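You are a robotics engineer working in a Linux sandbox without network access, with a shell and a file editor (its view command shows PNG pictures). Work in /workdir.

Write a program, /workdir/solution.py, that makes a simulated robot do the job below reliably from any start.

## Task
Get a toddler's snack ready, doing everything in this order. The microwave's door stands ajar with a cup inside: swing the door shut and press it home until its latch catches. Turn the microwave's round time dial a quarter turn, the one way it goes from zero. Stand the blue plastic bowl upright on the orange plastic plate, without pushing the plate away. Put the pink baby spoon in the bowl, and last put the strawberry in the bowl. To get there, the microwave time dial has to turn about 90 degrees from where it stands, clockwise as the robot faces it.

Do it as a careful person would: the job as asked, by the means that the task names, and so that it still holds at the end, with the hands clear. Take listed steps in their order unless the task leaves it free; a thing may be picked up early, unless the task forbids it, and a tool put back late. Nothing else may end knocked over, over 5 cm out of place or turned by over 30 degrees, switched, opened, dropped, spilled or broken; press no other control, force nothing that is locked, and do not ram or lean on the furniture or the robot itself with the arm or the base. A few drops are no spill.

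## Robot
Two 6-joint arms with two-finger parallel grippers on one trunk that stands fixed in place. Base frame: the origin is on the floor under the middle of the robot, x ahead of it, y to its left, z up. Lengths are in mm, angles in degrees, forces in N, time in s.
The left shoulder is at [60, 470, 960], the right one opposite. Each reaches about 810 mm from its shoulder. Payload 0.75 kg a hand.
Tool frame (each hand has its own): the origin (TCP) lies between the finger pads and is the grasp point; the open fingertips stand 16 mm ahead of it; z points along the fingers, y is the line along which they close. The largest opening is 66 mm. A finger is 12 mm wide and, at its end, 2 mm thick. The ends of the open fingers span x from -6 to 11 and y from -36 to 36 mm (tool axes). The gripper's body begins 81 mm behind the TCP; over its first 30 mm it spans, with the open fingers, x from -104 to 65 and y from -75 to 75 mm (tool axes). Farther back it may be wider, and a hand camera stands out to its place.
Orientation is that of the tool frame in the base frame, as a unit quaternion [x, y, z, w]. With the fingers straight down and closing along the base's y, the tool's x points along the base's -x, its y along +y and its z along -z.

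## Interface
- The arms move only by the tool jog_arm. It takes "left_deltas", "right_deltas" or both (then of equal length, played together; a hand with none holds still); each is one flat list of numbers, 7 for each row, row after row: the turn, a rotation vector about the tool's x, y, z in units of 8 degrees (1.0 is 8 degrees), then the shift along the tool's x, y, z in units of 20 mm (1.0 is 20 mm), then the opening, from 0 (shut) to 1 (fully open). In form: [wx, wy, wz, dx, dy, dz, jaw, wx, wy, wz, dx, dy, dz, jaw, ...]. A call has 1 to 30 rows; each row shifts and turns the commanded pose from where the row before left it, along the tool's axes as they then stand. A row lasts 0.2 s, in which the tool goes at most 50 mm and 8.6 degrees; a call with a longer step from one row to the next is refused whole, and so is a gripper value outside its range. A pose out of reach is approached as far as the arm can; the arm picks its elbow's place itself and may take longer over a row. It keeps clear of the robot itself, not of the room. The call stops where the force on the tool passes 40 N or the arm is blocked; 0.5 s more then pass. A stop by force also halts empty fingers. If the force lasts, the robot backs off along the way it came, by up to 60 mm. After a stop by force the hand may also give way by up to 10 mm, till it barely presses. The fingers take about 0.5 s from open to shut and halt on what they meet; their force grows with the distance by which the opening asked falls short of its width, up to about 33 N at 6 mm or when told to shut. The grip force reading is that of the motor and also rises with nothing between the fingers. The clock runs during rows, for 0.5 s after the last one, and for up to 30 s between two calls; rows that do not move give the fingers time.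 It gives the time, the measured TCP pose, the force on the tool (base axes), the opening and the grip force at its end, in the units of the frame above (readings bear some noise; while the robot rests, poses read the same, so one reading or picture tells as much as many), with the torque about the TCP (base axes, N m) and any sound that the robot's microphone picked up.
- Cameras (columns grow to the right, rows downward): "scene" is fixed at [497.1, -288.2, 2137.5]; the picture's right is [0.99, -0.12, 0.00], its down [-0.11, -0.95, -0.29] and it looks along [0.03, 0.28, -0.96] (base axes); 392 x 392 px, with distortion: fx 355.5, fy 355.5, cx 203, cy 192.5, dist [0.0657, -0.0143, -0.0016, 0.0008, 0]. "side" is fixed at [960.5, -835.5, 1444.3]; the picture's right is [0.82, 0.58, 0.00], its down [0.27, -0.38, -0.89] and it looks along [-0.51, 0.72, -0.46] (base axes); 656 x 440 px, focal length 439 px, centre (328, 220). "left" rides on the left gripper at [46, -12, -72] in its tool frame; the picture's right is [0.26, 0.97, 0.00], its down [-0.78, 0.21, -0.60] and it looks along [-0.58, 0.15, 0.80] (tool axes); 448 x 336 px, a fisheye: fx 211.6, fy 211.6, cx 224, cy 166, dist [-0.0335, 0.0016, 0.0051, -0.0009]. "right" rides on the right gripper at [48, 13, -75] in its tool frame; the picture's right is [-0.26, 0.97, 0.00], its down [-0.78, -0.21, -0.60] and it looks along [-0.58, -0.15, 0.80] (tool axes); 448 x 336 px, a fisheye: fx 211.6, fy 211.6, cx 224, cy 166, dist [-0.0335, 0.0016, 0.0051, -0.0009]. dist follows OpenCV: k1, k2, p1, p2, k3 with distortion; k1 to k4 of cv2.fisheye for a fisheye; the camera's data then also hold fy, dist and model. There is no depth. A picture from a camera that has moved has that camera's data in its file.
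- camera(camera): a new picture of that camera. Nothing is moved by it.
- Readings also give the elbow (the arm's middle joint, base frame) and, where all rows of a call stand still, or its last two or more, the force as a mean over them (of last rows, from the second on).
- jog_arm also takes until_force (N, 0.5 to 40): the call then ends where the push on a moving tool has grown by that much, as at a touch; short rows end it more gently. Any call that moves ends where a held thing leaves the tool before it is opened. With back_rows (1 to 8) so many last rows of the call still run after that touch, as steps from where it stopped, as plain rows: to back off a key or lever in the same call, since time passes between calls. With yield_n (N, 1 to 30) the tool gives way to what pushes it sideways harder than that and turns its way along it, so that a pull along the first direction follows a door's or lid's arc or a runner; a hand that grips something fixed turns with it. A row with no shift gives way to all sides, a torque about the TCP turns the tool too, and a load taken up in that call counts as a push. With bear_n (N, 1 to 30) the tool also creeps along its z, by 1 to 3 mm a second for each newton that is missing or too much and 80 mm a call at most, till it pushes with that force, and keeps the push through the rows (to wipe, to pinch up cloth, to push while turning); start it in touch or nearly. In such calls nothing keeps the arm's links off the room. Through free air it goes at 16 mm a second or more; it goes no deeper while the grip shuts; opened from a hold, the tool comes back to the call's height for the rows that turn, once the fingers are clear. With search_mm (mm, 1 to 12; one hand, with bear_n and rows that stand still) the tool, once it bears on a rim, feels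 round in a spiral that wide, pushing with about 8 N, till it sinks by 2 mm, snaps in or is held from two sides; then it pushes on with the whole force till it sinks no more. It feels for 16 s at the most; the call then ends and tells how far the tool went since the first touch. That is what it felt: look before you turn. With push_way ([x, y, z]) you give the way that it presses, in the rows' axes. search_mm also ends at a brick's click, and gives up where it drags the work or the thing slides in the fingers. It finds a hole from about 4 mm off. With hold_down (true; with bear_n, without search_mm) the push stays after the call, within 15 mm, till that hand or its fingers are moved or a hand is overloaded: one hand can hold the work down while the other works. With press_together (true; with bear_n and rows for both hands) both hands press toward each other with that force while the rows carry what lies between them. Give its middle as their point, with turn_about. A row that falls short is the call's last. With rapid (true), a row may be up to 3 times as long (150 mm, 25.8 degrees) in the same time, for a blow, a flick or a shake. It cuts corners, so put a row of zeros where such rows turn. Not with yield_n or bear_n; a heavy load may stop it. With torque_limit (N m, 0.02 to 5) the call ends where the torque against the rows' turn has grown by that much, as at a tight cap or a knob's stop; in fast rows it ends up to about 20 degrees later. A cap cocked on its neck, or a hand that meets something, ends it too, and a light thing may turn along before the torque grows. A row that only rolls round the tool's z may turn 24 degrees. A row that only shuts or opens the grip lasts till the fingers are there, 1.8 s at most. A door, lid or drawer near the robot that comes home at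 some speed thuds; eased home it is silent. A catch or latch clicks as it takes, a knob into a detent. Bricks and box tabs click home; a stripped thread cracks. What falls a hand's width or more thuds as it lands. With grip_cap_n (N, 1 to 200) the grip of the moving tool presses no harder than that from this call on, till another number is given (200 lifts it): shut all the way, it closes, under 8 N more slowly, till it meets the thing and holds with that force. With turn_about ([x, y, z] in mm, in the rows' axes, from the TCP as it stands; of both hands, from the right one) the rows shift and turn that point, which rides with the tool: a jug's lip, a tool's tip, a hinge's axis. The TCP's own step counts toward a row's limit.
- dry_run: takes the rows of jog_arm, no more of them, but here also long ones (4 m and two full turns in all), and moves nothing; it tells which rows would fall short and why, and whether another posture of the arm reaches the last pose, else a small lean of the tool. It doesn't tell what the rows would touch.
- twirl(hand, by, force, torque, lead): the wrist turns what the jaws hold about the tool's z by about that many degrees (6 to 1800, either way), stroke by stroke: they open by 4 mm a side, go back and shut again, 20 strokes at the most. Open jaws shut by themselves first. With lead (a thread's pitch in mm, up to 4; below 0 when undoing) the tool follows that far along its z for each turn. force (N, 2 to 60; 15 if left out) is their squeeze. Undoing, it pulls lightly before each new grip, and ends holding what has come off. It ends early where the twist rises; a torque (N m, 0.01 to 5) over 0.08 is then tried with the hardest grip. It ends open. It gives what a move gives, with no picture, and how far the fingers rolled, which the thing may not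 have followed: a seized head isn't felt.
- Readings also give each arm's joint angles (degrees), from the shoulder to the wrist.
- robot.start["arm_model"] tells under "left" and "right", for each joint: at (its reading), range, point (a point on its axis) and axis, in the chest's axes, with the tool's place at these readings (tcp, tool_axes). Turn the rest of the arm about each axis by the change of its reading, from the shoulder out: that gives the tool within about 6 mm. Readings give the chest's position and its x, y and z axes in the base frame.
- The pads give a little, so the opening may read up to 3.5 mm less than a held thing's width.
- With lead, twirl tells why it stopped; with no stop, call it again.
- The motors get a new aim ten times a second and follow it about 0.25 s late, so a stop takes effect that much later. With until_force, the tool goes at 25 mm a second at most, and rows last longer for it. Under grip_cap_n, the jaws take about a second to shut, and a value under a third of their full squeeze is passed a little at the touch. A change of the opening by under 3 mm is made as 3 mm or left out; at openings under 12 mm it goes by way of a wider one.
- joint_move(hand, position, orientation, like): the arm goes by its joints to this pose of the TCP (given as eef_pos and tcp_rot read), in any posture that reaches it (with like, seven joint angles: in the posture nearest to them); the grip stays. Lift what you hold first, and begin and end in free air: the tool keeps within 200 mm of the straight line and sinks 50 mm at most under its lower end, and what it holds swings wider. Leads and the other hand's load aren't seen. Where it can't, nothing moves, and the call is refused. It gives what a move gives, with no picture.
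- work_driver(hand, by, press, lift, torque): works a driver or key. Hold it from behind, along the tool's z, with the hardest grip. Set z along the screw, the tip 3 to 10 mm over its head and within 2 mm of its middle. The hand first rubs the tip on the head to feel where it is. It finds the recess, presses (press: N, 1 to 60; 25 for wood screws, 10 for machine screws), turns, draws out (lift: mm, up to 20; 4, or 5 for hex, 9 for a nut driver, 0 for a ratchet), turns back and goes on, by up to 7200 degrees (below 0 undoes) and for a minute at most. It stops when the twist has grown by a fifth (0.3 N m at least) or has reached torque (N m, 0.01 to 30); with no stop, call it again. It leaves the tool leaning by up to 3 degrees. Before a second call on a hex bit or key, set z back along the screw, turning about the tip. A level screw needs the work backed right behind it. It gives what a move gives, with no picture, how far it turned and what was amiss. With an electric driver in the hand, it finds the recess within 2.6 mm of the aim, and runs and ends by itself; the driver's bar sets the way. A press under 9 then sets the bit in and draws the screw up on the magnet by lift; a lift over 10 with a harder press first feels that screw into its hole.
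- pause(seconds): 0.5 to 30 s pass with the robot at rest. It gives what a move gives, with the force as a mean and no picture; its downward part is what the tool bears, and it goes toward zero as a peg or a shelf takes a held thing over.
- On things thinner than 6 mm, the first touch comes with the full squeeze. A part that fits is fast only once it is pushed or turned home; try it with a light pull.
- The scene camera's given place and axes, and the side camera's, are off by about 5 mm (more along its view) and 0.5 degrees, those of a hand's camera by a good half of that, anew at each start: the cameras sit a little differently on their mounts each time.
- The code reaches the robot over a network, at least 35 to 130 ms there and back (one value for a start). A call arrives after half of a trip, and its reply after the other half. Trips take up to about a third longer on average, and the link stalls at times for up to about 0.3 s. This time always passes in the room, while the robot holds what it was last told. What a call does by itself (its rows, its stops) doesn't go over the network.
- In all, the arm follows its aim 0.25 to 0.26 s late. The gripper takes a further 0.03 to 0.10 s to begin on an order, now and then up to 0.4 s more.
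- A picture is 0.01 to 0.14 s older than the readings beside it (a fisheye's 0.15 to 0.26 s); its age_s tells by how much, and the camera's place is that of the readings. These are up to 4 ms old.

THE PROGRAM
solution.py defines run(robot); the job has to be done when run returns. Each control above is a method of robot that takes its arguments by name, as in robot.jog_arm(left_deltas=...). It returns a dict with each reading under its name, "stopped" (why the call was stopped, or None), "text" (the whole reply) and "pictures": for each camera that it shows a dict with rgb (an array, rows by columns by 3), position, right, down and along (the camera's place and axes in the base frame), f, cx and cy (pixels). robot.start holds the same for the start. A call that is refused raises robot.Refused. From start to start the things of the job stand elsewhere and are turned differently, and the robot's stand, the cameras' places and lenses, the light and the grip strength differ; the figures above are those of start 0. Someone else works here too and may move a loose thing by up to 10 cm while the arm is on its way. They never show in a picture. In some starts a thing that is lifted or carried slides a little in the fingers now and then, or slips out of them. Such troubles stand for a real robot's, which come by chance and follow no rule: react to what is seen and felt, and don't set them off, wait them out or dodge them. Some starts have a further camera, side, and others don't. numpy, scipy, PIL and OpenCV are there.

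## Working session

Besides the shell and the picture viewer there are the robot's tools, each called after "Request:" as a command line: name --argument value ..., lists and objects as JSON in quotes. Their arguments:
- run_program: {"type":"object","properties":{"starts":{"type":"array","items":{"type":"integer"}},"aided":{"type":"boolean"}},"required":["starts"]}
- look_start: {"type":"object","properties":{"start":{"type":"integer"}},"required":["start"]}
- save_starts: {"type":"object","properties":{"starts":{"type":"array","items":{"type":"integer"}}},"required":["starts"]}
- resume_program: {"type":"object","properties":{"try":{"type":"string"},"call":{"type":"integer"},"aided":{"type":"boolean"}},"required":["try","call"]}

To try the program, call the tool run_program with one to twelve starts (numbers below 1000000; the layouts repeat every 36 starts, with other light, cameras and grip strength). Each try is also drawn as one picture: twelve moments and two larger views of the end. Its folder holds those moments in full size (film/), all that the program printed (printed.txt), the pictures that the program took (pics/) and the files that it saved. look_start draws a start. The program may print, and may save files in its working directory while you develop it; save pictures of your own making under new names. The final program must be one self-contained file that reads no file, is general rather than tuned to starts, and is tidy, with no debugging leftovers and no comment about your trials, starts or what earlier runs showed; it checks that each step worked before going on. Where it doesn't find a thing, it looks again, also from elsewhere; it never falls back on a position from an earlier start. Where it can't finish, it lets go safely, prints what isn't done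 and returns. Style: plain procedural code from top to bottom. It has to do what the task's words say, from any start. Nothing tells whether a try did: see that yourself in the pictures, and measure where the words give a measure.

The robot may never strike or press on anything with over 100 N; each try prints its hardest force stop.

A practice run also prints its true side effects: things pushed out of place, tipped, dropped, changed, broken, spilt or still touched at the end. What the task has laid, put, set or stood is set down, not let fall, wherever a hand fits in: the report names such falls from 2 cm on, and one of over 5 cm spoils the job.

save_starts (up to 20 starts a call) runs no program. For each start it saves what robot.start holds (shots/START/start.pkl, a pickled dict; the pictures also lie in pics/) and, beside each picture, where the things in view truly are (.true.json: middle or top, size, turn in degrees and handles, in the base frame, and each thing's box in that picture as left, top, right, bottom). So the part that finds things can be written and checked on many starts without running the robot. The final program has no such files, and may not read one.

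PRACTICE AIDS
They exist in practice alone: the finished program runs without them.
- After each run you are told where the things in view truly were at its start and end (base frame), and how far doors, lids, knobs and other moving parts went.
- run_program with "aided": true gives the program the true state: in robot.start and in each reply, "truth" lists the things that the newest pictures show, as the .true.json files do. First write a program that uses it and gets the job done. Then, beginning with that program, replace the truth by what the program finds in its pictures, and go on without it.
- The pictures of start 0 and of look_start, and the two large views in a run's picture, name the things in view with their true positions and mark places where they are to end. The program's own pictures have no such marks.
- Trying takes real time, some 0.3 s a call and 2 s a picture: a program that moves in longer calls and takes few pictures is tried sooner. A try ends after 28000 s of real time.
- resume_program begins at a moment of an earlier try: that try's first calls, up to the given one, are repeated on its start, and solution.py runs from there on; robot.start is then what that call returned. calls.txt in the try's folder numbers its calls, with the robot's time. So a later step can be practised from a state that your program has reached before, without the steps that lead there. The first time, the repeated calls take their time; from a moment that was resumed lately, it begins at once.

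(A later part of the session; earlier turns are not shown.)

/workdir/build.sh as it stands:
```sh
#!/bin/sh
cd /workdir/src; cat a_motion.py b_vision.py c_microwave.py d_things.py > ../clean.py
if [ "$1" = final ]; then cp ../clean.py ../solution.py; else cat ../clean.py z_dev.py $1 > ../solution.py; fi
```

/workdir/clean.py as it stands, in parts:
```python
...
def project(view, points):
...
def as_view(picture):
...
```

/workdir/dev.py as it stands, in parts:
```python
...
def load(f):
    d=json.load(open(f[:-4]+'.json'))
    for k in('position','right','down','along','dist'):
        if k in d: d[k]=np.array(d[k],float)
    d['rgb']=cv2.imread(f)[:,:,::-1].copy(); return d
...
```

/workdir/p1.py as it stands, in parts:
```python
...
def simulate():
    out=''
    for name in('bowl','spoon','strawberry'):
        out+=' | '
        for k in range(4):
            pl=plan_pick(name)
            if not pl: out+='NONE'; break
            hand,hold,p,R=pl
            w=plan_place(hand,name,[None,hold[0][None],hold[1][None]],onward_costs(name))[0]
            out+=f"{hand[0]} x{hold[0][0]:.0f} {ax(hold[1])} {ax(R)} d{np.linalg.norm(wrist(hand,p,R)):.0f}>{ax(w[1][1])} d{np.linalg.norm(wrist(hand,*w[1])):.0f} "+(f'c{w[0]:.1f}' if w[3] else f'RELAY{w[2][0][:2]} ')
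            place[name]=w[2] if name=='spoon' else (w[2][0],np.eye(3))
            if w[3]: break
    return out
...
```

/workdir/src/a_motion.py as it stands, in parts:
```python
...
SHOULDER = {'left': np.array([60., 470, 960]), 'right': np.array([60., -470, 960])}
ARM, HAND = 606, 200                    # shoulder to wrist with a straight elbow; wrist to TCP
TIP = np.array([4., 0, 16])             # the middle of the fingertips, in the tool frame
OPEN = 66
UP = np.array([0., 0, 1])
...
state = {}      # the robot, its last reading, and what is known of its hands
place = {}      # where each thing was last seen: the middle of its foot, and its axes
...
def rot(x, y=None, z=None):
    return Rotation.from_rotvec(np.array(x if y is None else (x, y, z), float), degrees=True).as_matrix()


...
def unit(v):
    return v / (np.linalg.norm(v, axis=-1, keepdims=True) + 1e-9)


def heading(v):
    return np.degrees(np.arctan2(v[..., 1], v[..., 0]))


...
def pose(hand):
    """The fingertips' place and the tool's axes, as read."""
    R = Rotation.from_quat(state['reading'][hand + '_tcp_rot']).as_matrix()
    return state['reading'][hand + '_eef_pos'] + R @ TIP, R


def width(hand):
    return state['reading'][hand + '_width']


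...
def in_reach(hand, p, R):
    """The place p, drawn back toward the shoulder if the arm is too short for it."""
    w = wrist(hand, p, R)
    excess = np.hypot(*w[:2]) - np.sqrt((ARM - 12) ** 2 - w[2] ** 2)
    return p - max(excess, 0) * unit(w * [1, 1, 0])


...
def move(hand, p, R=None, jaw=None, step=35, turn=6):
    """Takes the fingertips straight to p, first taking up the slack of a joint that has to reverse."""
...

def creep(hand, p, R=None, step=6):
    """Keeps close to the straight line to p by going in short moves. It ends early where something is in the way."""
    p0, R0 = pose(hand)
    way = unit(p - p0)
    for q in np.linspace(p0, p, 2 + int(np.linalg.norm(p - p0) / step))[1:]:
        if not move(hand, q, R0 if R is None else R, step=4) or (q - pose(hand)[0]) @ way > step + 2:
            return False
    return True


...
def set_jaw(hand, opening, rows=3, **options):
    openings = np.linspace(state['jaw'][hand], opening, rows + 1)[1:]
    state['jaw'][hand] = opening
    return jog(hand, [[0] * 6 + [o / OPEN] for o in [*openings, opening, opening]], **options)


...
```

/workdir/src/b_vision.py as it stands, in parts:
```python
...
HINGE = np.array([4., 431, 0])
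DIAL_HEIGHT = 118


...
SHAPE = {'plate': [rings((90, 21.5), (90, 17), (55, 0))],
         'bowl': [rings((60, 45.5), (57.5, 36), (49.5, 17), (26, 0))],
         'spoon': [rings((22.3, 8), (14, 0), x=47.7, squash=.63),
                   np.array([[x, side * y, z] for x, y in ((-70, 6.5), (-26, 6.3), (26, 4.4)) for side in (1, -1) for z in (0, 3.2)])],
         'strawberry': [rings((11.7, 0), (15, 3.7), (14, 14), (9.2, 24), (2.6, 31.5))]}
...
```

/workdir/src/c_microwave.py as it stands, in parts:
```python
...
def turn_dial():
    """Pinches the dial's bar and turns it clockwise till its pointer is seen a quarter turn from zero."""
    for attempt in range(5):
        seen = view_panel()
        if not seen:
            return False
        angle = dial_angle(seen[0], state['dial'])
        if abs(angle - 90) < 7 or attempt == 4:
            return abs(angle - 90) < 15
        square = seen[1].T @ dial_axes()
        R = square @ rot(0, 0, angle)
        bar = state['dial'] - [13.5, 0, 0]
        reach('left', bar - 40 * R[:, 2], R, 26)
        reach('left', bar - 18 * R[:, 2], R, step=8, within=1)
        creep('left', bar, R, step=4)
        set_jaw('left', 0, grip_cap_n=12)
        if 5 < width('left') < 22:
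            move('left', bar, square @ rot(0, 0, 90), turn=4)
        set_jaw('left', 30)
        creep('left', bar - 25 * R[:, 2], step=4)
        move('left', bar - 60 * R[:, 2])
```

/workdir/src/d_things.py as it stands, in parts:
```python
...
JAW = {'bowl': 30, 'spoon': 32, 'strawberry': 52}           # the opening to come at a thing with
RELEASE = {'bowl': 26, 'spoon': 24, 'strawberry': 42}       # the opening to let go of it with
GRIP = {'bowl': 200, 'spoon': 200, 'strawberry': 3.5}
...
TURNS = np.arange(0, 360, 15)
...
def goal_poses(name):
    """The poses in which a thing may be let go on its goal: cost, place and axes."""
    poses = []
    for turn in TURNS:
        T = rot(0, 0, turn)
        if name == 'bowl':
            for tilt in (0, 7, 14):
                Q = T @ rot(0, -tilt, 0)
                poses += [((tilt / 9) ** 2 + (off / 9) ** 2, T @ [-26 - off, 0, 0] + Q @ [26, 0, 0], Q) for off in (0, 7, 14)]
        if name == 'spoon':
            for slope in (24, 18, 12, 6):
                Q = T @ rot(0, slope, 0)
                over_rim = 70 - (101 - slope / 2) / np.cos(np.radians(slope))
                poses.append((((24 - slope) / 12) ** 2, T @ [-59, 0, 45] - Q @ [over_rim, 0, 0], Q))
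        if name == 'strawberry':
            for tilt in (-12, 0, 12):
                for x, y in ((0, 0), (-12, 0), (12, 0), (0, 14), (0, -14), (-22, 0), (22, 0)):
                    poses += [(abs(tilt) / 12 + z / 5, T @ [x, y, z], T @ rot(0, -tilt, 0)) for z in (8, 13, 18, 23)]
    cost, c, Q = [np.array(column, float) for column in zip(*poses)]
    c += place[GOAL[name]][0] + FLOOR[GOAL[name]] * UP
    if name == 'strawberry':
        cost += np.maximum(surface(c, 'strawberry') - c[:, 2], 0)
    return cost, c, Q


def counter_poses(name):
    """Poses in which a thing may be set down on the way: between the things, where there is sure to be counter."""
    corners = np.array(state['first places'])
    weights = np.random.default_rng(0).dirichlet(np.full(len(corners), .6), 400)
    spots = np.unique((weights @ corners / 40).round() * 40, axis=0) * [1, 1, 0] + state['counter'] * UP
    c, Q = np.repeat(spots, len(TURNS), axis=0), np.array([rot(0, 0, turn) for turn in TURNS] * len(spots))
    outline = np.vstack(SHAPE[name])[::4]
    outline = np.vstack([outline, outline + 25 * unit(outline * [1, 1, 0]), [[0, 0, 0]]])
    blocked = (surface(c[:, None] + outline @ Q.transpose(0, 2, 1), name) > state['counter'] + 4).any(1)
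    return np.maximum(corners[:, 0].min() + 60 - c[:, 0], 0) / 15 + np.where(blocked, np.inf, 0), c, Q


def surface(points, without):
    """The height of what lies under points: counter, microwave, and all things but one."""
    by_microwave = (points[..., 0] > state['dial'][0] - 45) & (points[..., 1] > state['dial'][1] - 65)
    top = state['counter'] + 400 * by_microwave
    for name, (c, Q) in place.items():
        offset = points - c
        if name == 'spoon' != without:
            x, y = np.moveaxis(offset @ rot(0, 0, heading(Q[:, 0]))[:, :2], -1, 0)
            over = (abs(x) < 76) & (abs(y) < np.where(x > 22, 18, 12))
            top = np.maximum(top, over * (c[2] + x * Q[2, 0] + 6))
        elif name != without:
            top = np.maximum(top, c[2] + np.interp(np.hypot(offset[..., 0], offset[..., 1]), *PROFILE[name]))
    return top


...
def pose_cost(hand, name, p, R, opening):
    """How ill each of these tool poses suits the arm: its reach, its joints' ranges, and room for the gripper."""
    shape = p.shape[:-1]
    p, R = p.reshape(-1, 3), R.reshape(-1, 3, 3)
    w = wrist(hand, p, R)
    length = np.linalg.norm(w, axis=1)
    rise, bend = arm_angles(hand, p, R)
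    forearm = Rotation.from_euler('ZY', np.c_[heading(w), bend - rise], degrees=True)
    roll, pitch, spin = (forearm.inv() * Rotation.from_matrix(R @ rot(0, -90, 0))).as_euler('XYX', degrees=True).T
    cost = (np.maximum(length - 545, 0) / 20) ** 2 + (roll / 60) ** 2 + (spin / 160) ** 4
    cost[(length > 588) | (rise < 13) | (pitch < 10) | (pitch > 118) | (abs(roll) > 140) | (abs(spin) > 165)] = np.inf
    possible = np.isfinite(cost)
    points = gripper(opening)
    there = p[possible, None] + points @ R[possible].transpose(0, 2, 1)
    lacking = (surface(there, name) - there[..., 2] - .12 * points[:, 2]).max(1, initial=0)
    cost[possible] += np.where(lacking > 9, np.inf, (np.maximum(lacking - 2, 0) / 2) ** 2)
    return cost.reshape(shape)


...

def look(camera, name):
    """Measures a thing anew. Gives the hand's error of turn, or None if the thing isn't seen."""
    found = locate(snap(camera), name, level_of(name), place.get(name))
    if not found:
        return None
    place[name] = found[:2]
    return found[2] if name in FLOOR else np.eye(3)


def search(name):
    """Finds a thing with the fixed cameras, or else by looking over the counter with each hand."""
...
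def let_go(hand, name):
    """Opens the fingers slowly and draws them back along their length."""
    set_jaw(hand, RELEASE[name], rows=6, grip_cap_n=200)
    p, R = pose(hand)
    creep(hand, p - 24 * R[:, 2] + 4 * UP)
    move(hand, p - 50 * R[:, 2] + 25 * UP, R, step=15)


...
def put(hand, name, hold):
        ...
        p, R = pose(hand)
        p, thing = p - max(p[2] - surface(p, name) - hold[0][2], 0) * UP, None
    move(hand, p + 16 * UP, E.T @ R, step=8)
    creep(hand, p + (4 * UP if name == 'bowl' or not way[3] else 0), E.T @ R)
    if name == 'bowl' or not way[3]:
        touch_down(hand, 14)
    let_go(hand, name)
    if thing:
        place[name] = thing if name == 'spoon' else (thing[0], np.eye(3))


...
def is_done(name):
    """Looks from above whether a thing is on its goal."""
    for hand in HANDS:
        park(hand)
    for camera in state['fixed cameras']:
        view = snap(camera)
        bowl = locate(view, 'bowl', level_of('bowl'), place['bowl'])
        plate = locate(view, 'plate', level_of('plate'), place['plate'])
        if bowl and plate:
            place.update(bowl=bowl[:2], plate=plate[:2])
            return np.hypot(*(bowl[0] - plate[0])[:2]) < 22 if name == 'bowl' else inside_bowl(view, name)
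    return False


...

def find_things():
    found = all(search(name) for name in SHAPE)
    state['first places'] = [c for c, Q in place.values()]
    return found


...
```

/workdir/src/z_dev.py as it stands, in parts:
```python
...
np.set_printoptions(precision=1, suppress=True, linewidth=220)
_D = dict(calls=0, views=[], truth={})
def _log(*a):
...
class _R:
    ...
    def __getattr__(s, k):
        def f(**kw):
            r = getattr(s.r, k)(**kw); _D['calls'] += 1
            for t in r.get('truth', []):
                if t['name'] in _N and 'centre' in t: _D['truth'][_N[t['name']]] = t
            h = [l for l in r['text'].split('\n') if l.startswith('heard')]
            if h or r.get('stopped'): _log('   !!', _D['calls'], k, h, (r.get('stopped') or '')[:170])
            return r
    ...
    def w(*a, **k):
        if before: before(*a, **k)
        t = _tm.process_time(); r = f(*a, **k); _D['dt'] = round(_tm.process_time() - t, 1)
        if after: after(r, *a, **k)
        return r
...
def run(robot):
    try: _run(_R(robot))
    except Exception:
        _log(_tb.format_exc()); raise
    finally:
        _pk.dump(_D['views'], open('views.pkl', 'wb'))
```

```bash
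cd /workdir; python - <<'E'
import re
def sub(f, a, b, n=1):
    s=open(f).read(); assert s.count(a)>=1, (f,a); open(f,'w').write(s.replace(a,b) if n==0 else s.replace(a,b,n))
A,B,C,D='src/a_motion.py','src/b_vision.py','src/c_microwave.py','src/d_things.py'
sub(A,"ARM, HAND = 606, 200                    # shoulder to wrist with a straight elbow; wrist to TCP\n",
"ARM, HAND = 606, 200                    # shoulder to wrist with a straight elbow; wrist to TCP\nSTRETCH = 578                           # beyond this the elbow's friction reads like a collision\n")
sub(A,"np.sqrt((ARM - 12) ** 2 - w[2] ** 2)","np.sqrt((STRETCH + 4) ** 2 - w[2] ** 2)")
sub(A,'''def creep(hand, p, R=None, step=6):
    """Keeps close to the straight line to p by going in short moves. It ends early where something is in the way."""
    p0, R0 = pose(hand)
    way = unit(p - p0)
    for q in np.linspace(p0, p, 2 + int(np.linalg.norm(p - p0) / step))[1:]:
        if not move(hand, q, R0 if R is None else R, step=4) or (q - pose(hand)[0]) @ way > step + 2:
            return False
    return True
''','''def creep(hand, p, R=None, step=6, feel=np.inf):
    """Keeps close to the straight line to p by going in short moves. It ends early where the tool stays behind,
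    or where the push on it grows by more than feel."""
    p0, R0 = pose(hand)
    way, pushes = unit(p - p0), []
    for q in np.linspace(p0, p, 2 + int(np.linalg.norm(p - p0) / step))[1:]:
        if not move(hand, q, R0 if R is None else R, step=4) or (q - pose(hand)[0]) @ way > step + 2:
            return False
        pushes.append(-way @ state['reading'][hand + '_contact_force'])
        if len(pushes) > 2 and pushes[-1] > max(pushes[:2]) + feel:
            return False
    return True
''')
sub(A,"    openings = np.linspace(state['jaw'][hand], opening, rows + 1)[1:]\n","    openings = np.linspace(min(width(hand), OPEN), opening, rows + 1)[1:].clip(0)\n")
sub(C,"creep('left', bar, R, step=4)","creep('left', bar, R, step=3, feel=6)")
sub(D,"set_jaw(hand, RELEASE[name], rows=6, grip_cap_n=200)","set_jaw(hand, RELEASE[name], rows=4)")
sub(D,"'strawberry': 42}       # the opening to let go","'strawberry': 39}       # the opening to let go")
sub(B,"DIAL_HEIGHT = 118\n","DIAL_HEIGHT, COUNTER_DEPTH = 118, 240      # how far the counter's top and its front edge lie from the dial\n")
sub(D,'''                for x, y in ((0, 0), (-12, 0), (12, 0), (0, 14), (0, -14), (-22, 0), (22, 0)):
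                    poses += [(abs(tilt) / 12 + z / 5, T @ [x, y, z], T @ rot(0, -tilt, 0)) for z in (8, 13, 18, 23)]
''','''                Q = T @ rot(0, -tilt, 0)
                poses += [(abs(tilt) / 12 + (z / 10) ** 2, T @ [x, y, z], Q)
                          for x in (-16, -8, 0, 8, 16) for y in (-12, 0, 12) for z in range(6, 31, 4)]
''')
s=open(D).read()
a=s.index('def counter_poses'); b=s.index('def surface')
s=s[:a]+'''def counter_poses(name):
    """Poses in which a thing may be set down on the way, on the strip of counter before the microwave's front."""
    edge = state['dial'][0] - COUNTER_DEPTH
    spots = [(edge + x, y, state['counter']) for x in range(55, 140, 20) for y in range(-400, 200, 30)]
    c, Q = np.repeat(spots, len(TURNS), axis=0), np.array([rot(0, 0, turn) for turn in TURNS] * len(spots))
    outline = np.vstack(SHAPE[name])[::5]
    outline = np.vstack([outline, outline + 15 * unit(outline * [1, 1, 0]), [[0, 0, 0]]])
    there = c[:, None] + outline @ Q.transpose(0, 2, 1)
    blocked = (surface(there, name) > state['counter'] + 4).any(1)
    return (np.maximum(edge + 20 - there[..., 0].min(1), 0) / 20) ** 2 + np.where(blocked, np.inf, 0), c, Q


'''+s[b:]
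open(D,'w').write(s)
sub(D,"(np.maximum(length - 545, 0) / 20) ** 2","(np.maximum(length - 535, 0) / 18) ** 2")
sub(D,"(length > 588)","(length > STRETCH)")
sub(D,"- .12 * points[:, 2])","- .08 * points[:, 2])")
sub(D,"            over = (abs(x) < 76) & (abs(y) < np.where(x > 22, 18, 12))\n            top = np.maximum(top, over * (c[2] + x * Q[2, 0] + 6))",
"            over = (abs(x) < 74) & (abs(y) < np.where(x > 26, 17, 10))\n            top = np.maximum(top, over * (c[2] + x * Q[2, 0] + np.where(x > 26, 7, 4)))")
sub(D,'''def look(camera, name):''','''def note(name, c, Q):
    """Notes a thing's place; a spoon that lies in the bowl goes with it."""
    if name == 'bowl' and 'spoon' in place and place['spoon'][1][2, 0] < -.3:
        place['spoon'] = place['spoon'][0] + c - place['bowl'][0], place['spoon'][1]
    place[name] = c, Q


def settled(name, c, Q, on_goal):
    """The pose in which a thing comes to rest when it is let go in this one."""
    if name != 'spoon':
        return c, np.eye(3)
    T = rot(0, 0, heading(Q[:, 0]))
    return (place['bowl'][0] + T @ [-30, 0, 33], T @ rot(0, 28, 0)) if on_goal else (c, T)


def look(camera, name):''')
sub(D,"    place[name] = found[:2]\n","    note(name, *found[:2])\n")
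sub(D,"        place[name] = thing if name == 'spoon' else (thing[0], np.eye(3))\n","        note(name, *settled(name, *thing, way[3]))\n")
sub(D,"            place.update(bowl=bowl[:2], plate=plate[:2])\n","            note('bowl', *bowl[:2])\n            note('plate', *plate[:2])\n")
sub(D,"[:2]) < 22 if name","[:2]) < 26 if name")
sub(D,'''def find_things():
    found = all(search(name) for name in SHAPE)
    state['first places'] = [c for c, Q in place.values()]
    return found
''','''def find_things():
    return all(search(name) for name in SHAPE)
''')
sub('p1.py',"place[name]=w[2] if name=='spoon' else (w[2][0],np.eye(3))","out+=f' z{w[2][0][2]-place[\"bowl\"][0][2]:.0f}' if name=='strawberry' and w[3] else ''; note(name,*settled(name,*w[2],w[3]))")
Z='src/z_dev.py'
sub(Z,"r = getattr(s.r, k)(**kw); _D['calls'] += 1\n","r = getattr(s.r, k)(**kw); _D['calls'] += 1\n            _D['all'].append((k, kw, {a: b for a, b in r.items() if a not in ('pictures', 'truth')}))\n")
sub(Z,"_D = dict(calls=0, views=[], truth={})","_D = dict(calls=0, views=[], truth={}, all=[])")
sub(Z,"        _pk.dump(_D['views'], open('views.pkl', 'wb'))","        _pk.dump(_D['views'], open('views.pkl', 'wb'))\n        _pk.dump([('start', {}, {a: b for a, b in robot.start.items() if a not in ('pictures', 'truth')})] + _D['all'], open('calls.pkl', 'wb'))")
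E
./build.sh; time python p1.py
```

```text
0  | NONE | r x8 t40/180 t40/-26 d505>t64/15 d558 c1.9 | l x5 t52/0 t52/-15 d433>t52/-30 d574 RELAY[570. -40.] r x5 t52/0 t52/45 d515>t52/15 d553 c5.4 z23 2.8
1  | r x-51 t46/67 t46/22 d536>t46/37 d537 c0.0 | r x-50 t48/0 t48/88 d548>t30/30 d542 c0.4 | l x5 t52/0 t52/-30 d477>t64/-45 d566 c11.9 z31 2.1
2  | NONE | r x8 t40/180 t40/59 d491>t64/30 d547 c0.5 | l x5 t52/0 t52/-15 d433>t52/-45 d567 RELAY[570. -40.] r x5 t52/0 t52/45 d515>t52/30 d542 c4.5 z23 2.7
3  | r x-51 t46/67 t46/37 d426>t46/52 d546 c0.4 | r x-50 t48/0 t48/52 d533>t36/45 d532 c1.0 | l x4 t45/0 t45/-30 d432>t45/-45 d548 c3.8 z23 2.3
4  | r x-51 t46/-67 t46/23 d407>t53/33 d575 c8.7 | r x-50 t48/0 t48/76 d450>t42/45 d575 c7.1 | l x3 t35/0 t35/-30 d486>t47/-30 d548 c5.0 z23 2.1
5  | r x-51 t46/-67 t46/23 d403>t46/23 d543 c0.4 | r x8 t48/180 t48/-50 d575>t66/30 d542 c1.5 | l x4 t45/0 t45/-30 d432>t45/-30 d550 c4.0 z23 2.3
6  | r x-51 t22/0 t22/30 d529>t22/45 d537 c0.1 | r x8 t30/180 t30/-54 d478>t54/30 d501 c0.1 | l x3 t35/0 t35/-30 d466>t35/-45 d545 RELAY[520.  20.] r x4 t45/0 t45/45 d540>t33/30 d535 c3.0 z19 3.1
7  | r x-51 t22/0 t22/45 d423>t29/45 d544 c0.9 | r x8 t30/180 t30/-15 d542>t54/45 d543 c0.2 | l x4 t45/0 t45/-30 d459>t57/-45 d546 c6.4 z27 2.3
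8  | r x-51 t46/67 t46/37 d454>t49/62 d545 c1.0 | r x8 t40/180 t40/41 d497>t64/45 d560 c1.9 | l x3 t35/0 t35/-15 d424>t35/-60 d550 c2.7 z19 2.5
9  | l x-51 t46/-67 t53/-57 d557>t46/-37 d496 c0.0 | r x8 t15/180 t15/-12 d502>t15/-75 d500 RELAY[ 520. -370.] r x-50 t48/0 t48/105 d534>t42/45 d577 c7.6 | l x3 t35/0 t35/-15 d424>t35/-30 d535 c2.8 z19 3.5
10  | r x-51 t46/-67 t46/23 d410>t49/43 d539 c0.7 | r x-50 t48/0 t48/-28 d448>t36/45 d537 c1.0 | l x4 t45/0 t45/-30 d432>t45/-45 d541 c3.3 z23 2.3
11  | r x-51 t37/-57 t37/18 d543>t37/33 d498 RELAY[540. -70.] l x-51 t46/-67 t49/-62 d551>t46/-37 d496 c0.0 | r x-50 t40/0 t40/67 d437>t40/0 d550 RELAY[520. -10.] l x-50 t48/0 t48/0 d553>t24/-30 d530 c0.0 | l x3 t35/0 t35/-15 d424>t35/-30 d544 c3.5 z23 3.9
12  | r x-51 t22/0 t22/0 d449>t22/30 d547 c0.5 | r x8 t30/180 t30/39 d505>t54/30 d514 c0.1 | l x3 t35/0 t35/-45 d522>t35/-45 d525 RELAY[520.  50.] r x5 t52/0 t52/30 d551>t40/30 d523 c3.1 z19 3.1
13  | r x-51 t46/-67 t53/18 d554>t53/33 d553 c3.6 | r x-50 t48/0 t48/-15 d389>t42/45 d553 c3.3 | l x4 t45/0 t45/-30 d453>t45/-30 d553 c4.3 z23 2.0
14  | r x-51 t46/-67 t46/23 d430>t49/43 d538 c0.6 | r x8 t40/180 t40/53 d490>t64/45 d545 c0.3 | l x4 t45/0 t45/-30 d432>t45/-45 d531 c3.2 z23 2.3
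15  | r x-51 t22/0 t22/15 d388>t22/45 d536 c0.1 | r x8 t15/180 t15/76 d497>t39/30 d547 c0.4 | r x5 t52/0 t52/45 d539>t40/30 d506 c3.1 z19 2.3
16  | r x-51 t46/67 t46/22 d469>t46/52 d548 c0.5 | r x8 t40/180 t40/-7 d494>t64/60 d548 c1.4 | l x4 t45/0 t45/-30 d432>t45/-45 d536 c3.2 z23 2.4
18  | r x-51 t46/67 t46/22 d523>t46/52 d543 c0.2 | r x-50 t48/0 t48/38 d424>t36/45 d529 c1.0 | l x3 t35/0 t35/-30 d466>t47/-45 d547 c4.9 z23 2.3
19  | r x-51 t22/0 t22/0 d530>t22/15 d513 c0.1 | r x8 t15/180 t15/-112 d546>t39/30 d518 c0.0 | r x4 t45/0 t45/30 d567>t33/30 d502 c3.0 z19 2.5
20  | r x-51 t22/0 t22/-15 d535>t22/15 d495 c0.1 | r x8 t15/180 t15/133 d505>t39/30 d508 c0.0 | r x5 t52/0 t52/45 d539>t40/30 d468 c3.1 z19 2.4
21  | r x-51 t46/-67 t46/38 d488>t53/33 d556 c4.0 | r x-50 t48/0 t48/-11 d327>t42/45 d558 c3.8 | l x3 t35/0 t35/-15 d424>t35/-30 d539 c2.0 z19 2.4
22  | r x-51 t46/67 t46/37 d552>t53/57 d576 c7.6 | r x-50 t48/0 t48/-50 d515>t42/45 d575 c7.3 | l x3 t35/0 t35/-15 d424>t47/-30 d549 c5.1 z23 2.2
23  | r x-51 t46/67 t46/37 d430>t49/62 d549 c1.4 | r x-50 t48/0 t48/-11 d438>t36/45 d554 c2.2 | l x4 t45/0 t45/-30 d432>t45/-30 d543 c3.5 z23 2.3
24  | r x-51 t46/-67 t46/23 d398>t49/28 d545 c1.1 | r x-50 t48/0 t48/23 d348>t36/45 d551 c1.8 | l x4 t45/0 t45/-30 d432>t45/-30 d552 c4.2 z23 2.3
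25  | r x-51 t22/0 t22/30 d541>t22/45 d527 RELAY[540. -70.] l x-51 t46/-67 t49/-62 d551>t46/-37 d494 c0.0 | r x-50 t40/0 t40/-69 d494>t40/0 d550 RELAY[520. -10.] l x-50 t48/0 t48/0 d553>t24/-30 d528 c0.0 | l x3 t35/0 t35/-15 d424>t35/-30 d542 c3.4 z23 3.7
26  | r x-51 t22/0 t22/30 d542>t29/60 d535 c0.7 | r x8 t30/180 t30/-96 d485>t54/45 d526 c0.0 | l x4 t45/0 t45/-30 d432>t45/-45 d541 c3.4 z23 2.3
27  | r x-51 t46/-67 t46/23 d526>t49/28 d536 c0.8 | r x8 t40/180 t40/-5 d433>t64/45 d551 c0.8 | l x4 t45/0 t45/-30 d432>t45/-45 d547 c3.7 z23 2.2
28  | r x-51 t46/-67 t46/23 d463>t46/38 d542 c0.1 | r x8 t40/180 t40/-56 d493>t58/45 d550 c0.9 | l x4 t45/0 t45/-30 d432>t45/-45 d552 c4.1 z23 2.2
29  | r x-51 t46/-67 t46/23 d539>t53/33 d576 c12.0 | r x-50 t48/180 t48/56 d576>t48/105 d549 RELAY[ 570. -400.] r x-50 t48/0 t48/-75 d541>t42/45 d575 c7.3 | l x3 t35/0 t35/-30 d486>t47/-30 d548 c5.0 z23 2.9
30  | r x-51 t22/0 t22/30 d432>t29/45 d533 c0.7 | r x8 t30/180 t30/-19 d519>t54/30 d530 c0.1 | r x5 t52/0 t52/45 d576>t40/30 d539 c3.1 z19 2.3
32  | l x-51 t46/-67 t46/-67 d543>t46/-37 d477 c0.0 | r x8 t0/180 t0/26 d533>t0/-75 d501 RELAY[ 520. -370.] r x-50 t48/0 t48/105 d534>t42/45 d574 c7.0 | l x3 t35/0 t35/-15 d424>t35/-30 d545 c2.3 z19 3.4
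33  | r x-51 t46/-67 t46/23 d426>t53/33 d566 c5.7 | r x8 t0/180 t0/-58 d543>t0/-75 d501 RELAY[ 520. -370.] r x-50 t48/0 t48/105 d534>t42/45 d568 c5.5 | l x3 t35/0 t35/-15 d424>t35/-30 d546 c2.3 z19 3.4
34  | NONE | r x-50 t48/0 t48/-43 d548>t36/30 d534 c1.0 | l x5 t52/0 t52/-15 d433>t52/-45 d567 RELAY[570. -40.] r x4 t45/0 t45/45 d535>t57/30 d546 c5.4 z23 2.6
35  | r x-51 t46/-67 t46/23 d455>t46/38 d543 c0.3 | r x-50 t40/0 t40/31 d378>t34/45 d537 c2.3 | l x3 t35/0 t35/-30 d466>t35/-30 d537 c2.9 z19 2.2
real	1m28.203s
user	1m25.148s
sys	0m3.128s
```

```bash
cd /workdir; cat > sub.py <<'E'
A,B,C,D,Z='src/a_motion.py','src/b_vision.py','src/c_microwave.py','src/d_things.py','src/z_dev.py'
def sub(f, a, b, n=1):
    s=open(f).read(); assert s.count(a)>=1, (f,a); open(f,'w').write(s.replace(a,b) if n==0 else s.replace(a,b,n))
def between(f, a, b, new):
    s=open(f).read(); i=s.index(a); j=s.index(b,i+1) if b else len(s); open(f,'w').write(s[:i]+new+s[j:])
E
python - <<'E'
from sub import *
sub(D,"for x in range(55, 140, 20) for y in range(-400, 200, 30)]","for x in (45, 60, 80, 110) for y in range(-400, 200, 20)]")
sub(D,"outline + 15 * unit(outline * [1, 1, 0]), [[0, 0, 0]]])","outline + 8 * unit(outline * [1, 1, 0]), [[0, 0, 0]]])")
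sub(D,"    blocked = (surface(there, name) > state['counter'] + 4).any(1)\n    return (np.maximum(edge + 20 - there[..., 0].min(1), 0) / 20) ** 2 + np.where(blocked, np.inf, 0), c, Q",
"    blocked = (surface(there, name) > there[..., 2] + 3).any(1)\n    return (np.maximum(edge + 20 - there[..., 0].min(1), 0) / 30) ** 2 + np.where(blocked, np.inf, 0), c, Q")
E
./build.sh; time python p1.py 0 1 2 4 9 22 29 32 34
python - <<'E'
import pickle, numpy as np, cv2
from clean import *
ims=[]
for n,dx in ((0,755),(26,705),(34,755),(15,705)):
    s=pickle.load(open(f'shots/{n}/start.pkl','rb')); v=as_view(s['pictures']['scene'])
    im=cv2.resize(s['pictures']['scene']['rgb'],None,fx=2,fy=2,interpolation=cv2.INTER_CUBIC)
    for y in range(-600,500,50):
        p=project(v,np.array([dx-240.,y,915]))*2+.5; cv2.circle(im,tuple(p.round().astype(int)),2,(0,255,0),-1)
    ims.append(im)
im=np.vstack([np.hstack(ims[:2]),np.hstack(ims[2:])]); cv2.imwrite('pics/edge.png',im[...,::-1])
E
```

```text
0  | r x-51 t46/67 t49/32 d547>t46/37 d505 RELAY[560. -60.] l x-51 t46/-67 t53/-57 d544>t46/-37 d538 c0.0 | r x8 t30/180 t30/-26 d533>t30/105 d550 RELAY[ 560. -400.] r x-50 t48/0 t48/-75 d533>t48/-15 d562 RELAY[560. -60.] l x-50 t48/0 t48/-27 d554>t30/-30 d545 c0.6 | l x5 t52/0 t52/-15 d433>t52/-45 d549 c4.0 z23 5.0
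1  | r x-51 t46/67 t46/22 d536>t46/37 d537 c0.0 | r x-50 t48/0 t48/88 d548>t30/30 d542 c0.4 | l x5 t52/0 t52/-30 d477>t64/-45 d566 c11.9 z31 2.2
2  | r x-51 t46/67 t46/37 d552>t46/37 d505 RELAY[560. -60.] l x-51 t46/-67 t53/-57 d544>t46/-37 d519 c0.0 | r x-20 t30/180 t30/59 d533>t30/105 d542 RELAY[ 560. -400.] r x-50 t48/0 t48/-75 d533>t48/-15 d562 RELAY[560. -60.] l x-50 t48/0 t48/-27 d554>t30/-30 d526 c0.3 | l x4 t45/0 t45/-30 d453>t45/-30 d547 c3.7 z23 4.9
4  | r x-51 t46/-67 t46/23 d407>t53/33 d575 c8.7 | r x-50 t48/0 t48/76 d450>t42/45 d575 c7.1 | l x3 t35/0 t35/-30 d486>t47/-30 d548 c5.0 z23 2.3
9  | l x-51 t46/-67 t53/-57 d557>t46/-37 d496 c0.0 | r x8 t30/180 t30/-12 d454>t30/105 d556 RELAY[ 510. -120.] l x-50 t48/0 t48/-63 d553>t24/-30 d529 c0.0 | l x3 t35/0 t35/-15 d424>t35/-60 d556 c3.4 z19 4.0
22  | r x-51 t46/67 t46/37 d552>t53/57 d576 c7.6 | r x-50 t48/0 t48/-50 d515>t42/45 d575 c7.3 | l x3 t35/0 t35/-15 d424>t47/-30 d549 c5.1 z23 2.5
29  | r x-51 t46/-67 t46/23 d539>t53/33 d576 c12.0 | r x-50 t48/180 t48/56 d576>t48/105 d540 RELAY[ 560. -400.] r x-50 t48/0 t48/-75 d533>t42/45 d575 c7.3 | l x3 t35/0 t35/-30 d486>t47/-30 d548 c5.0 z23 3.5
32  | l x-51 t46/-67 t46/-67 d543>t46/-37 d477 c0.0 | r x8 t40/180 t40/26 d386>t40/105 d554 RELAY[ 510. -100.] l x-50 t40/0 t40/-63 d563>t16/-30 d540 c0.1 | l x3 t35/0 t35/-15 d424>t35/-60 d537 c2.1 z19 4.1
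34  | r x-51 t46/67 t46/37 d550>t46/37 d505 RELAY[560. -60.] l x-51 t46/67 t53/-33 d543>t46/-23 d540 c0.1 | r x-50 t48/0 t48/-43 d548>t48/-15 d562 RELAY[560. -60.] l x-50 t48/0 t48/-27 d554>t36/-30 d528 c1.0 | l x4 t45/0 t45/-30 d453>t57/-30 d538 c5.1 z23 3.8
real	0m32.589s
user	0m31.420s
sys	0m1.344s
```

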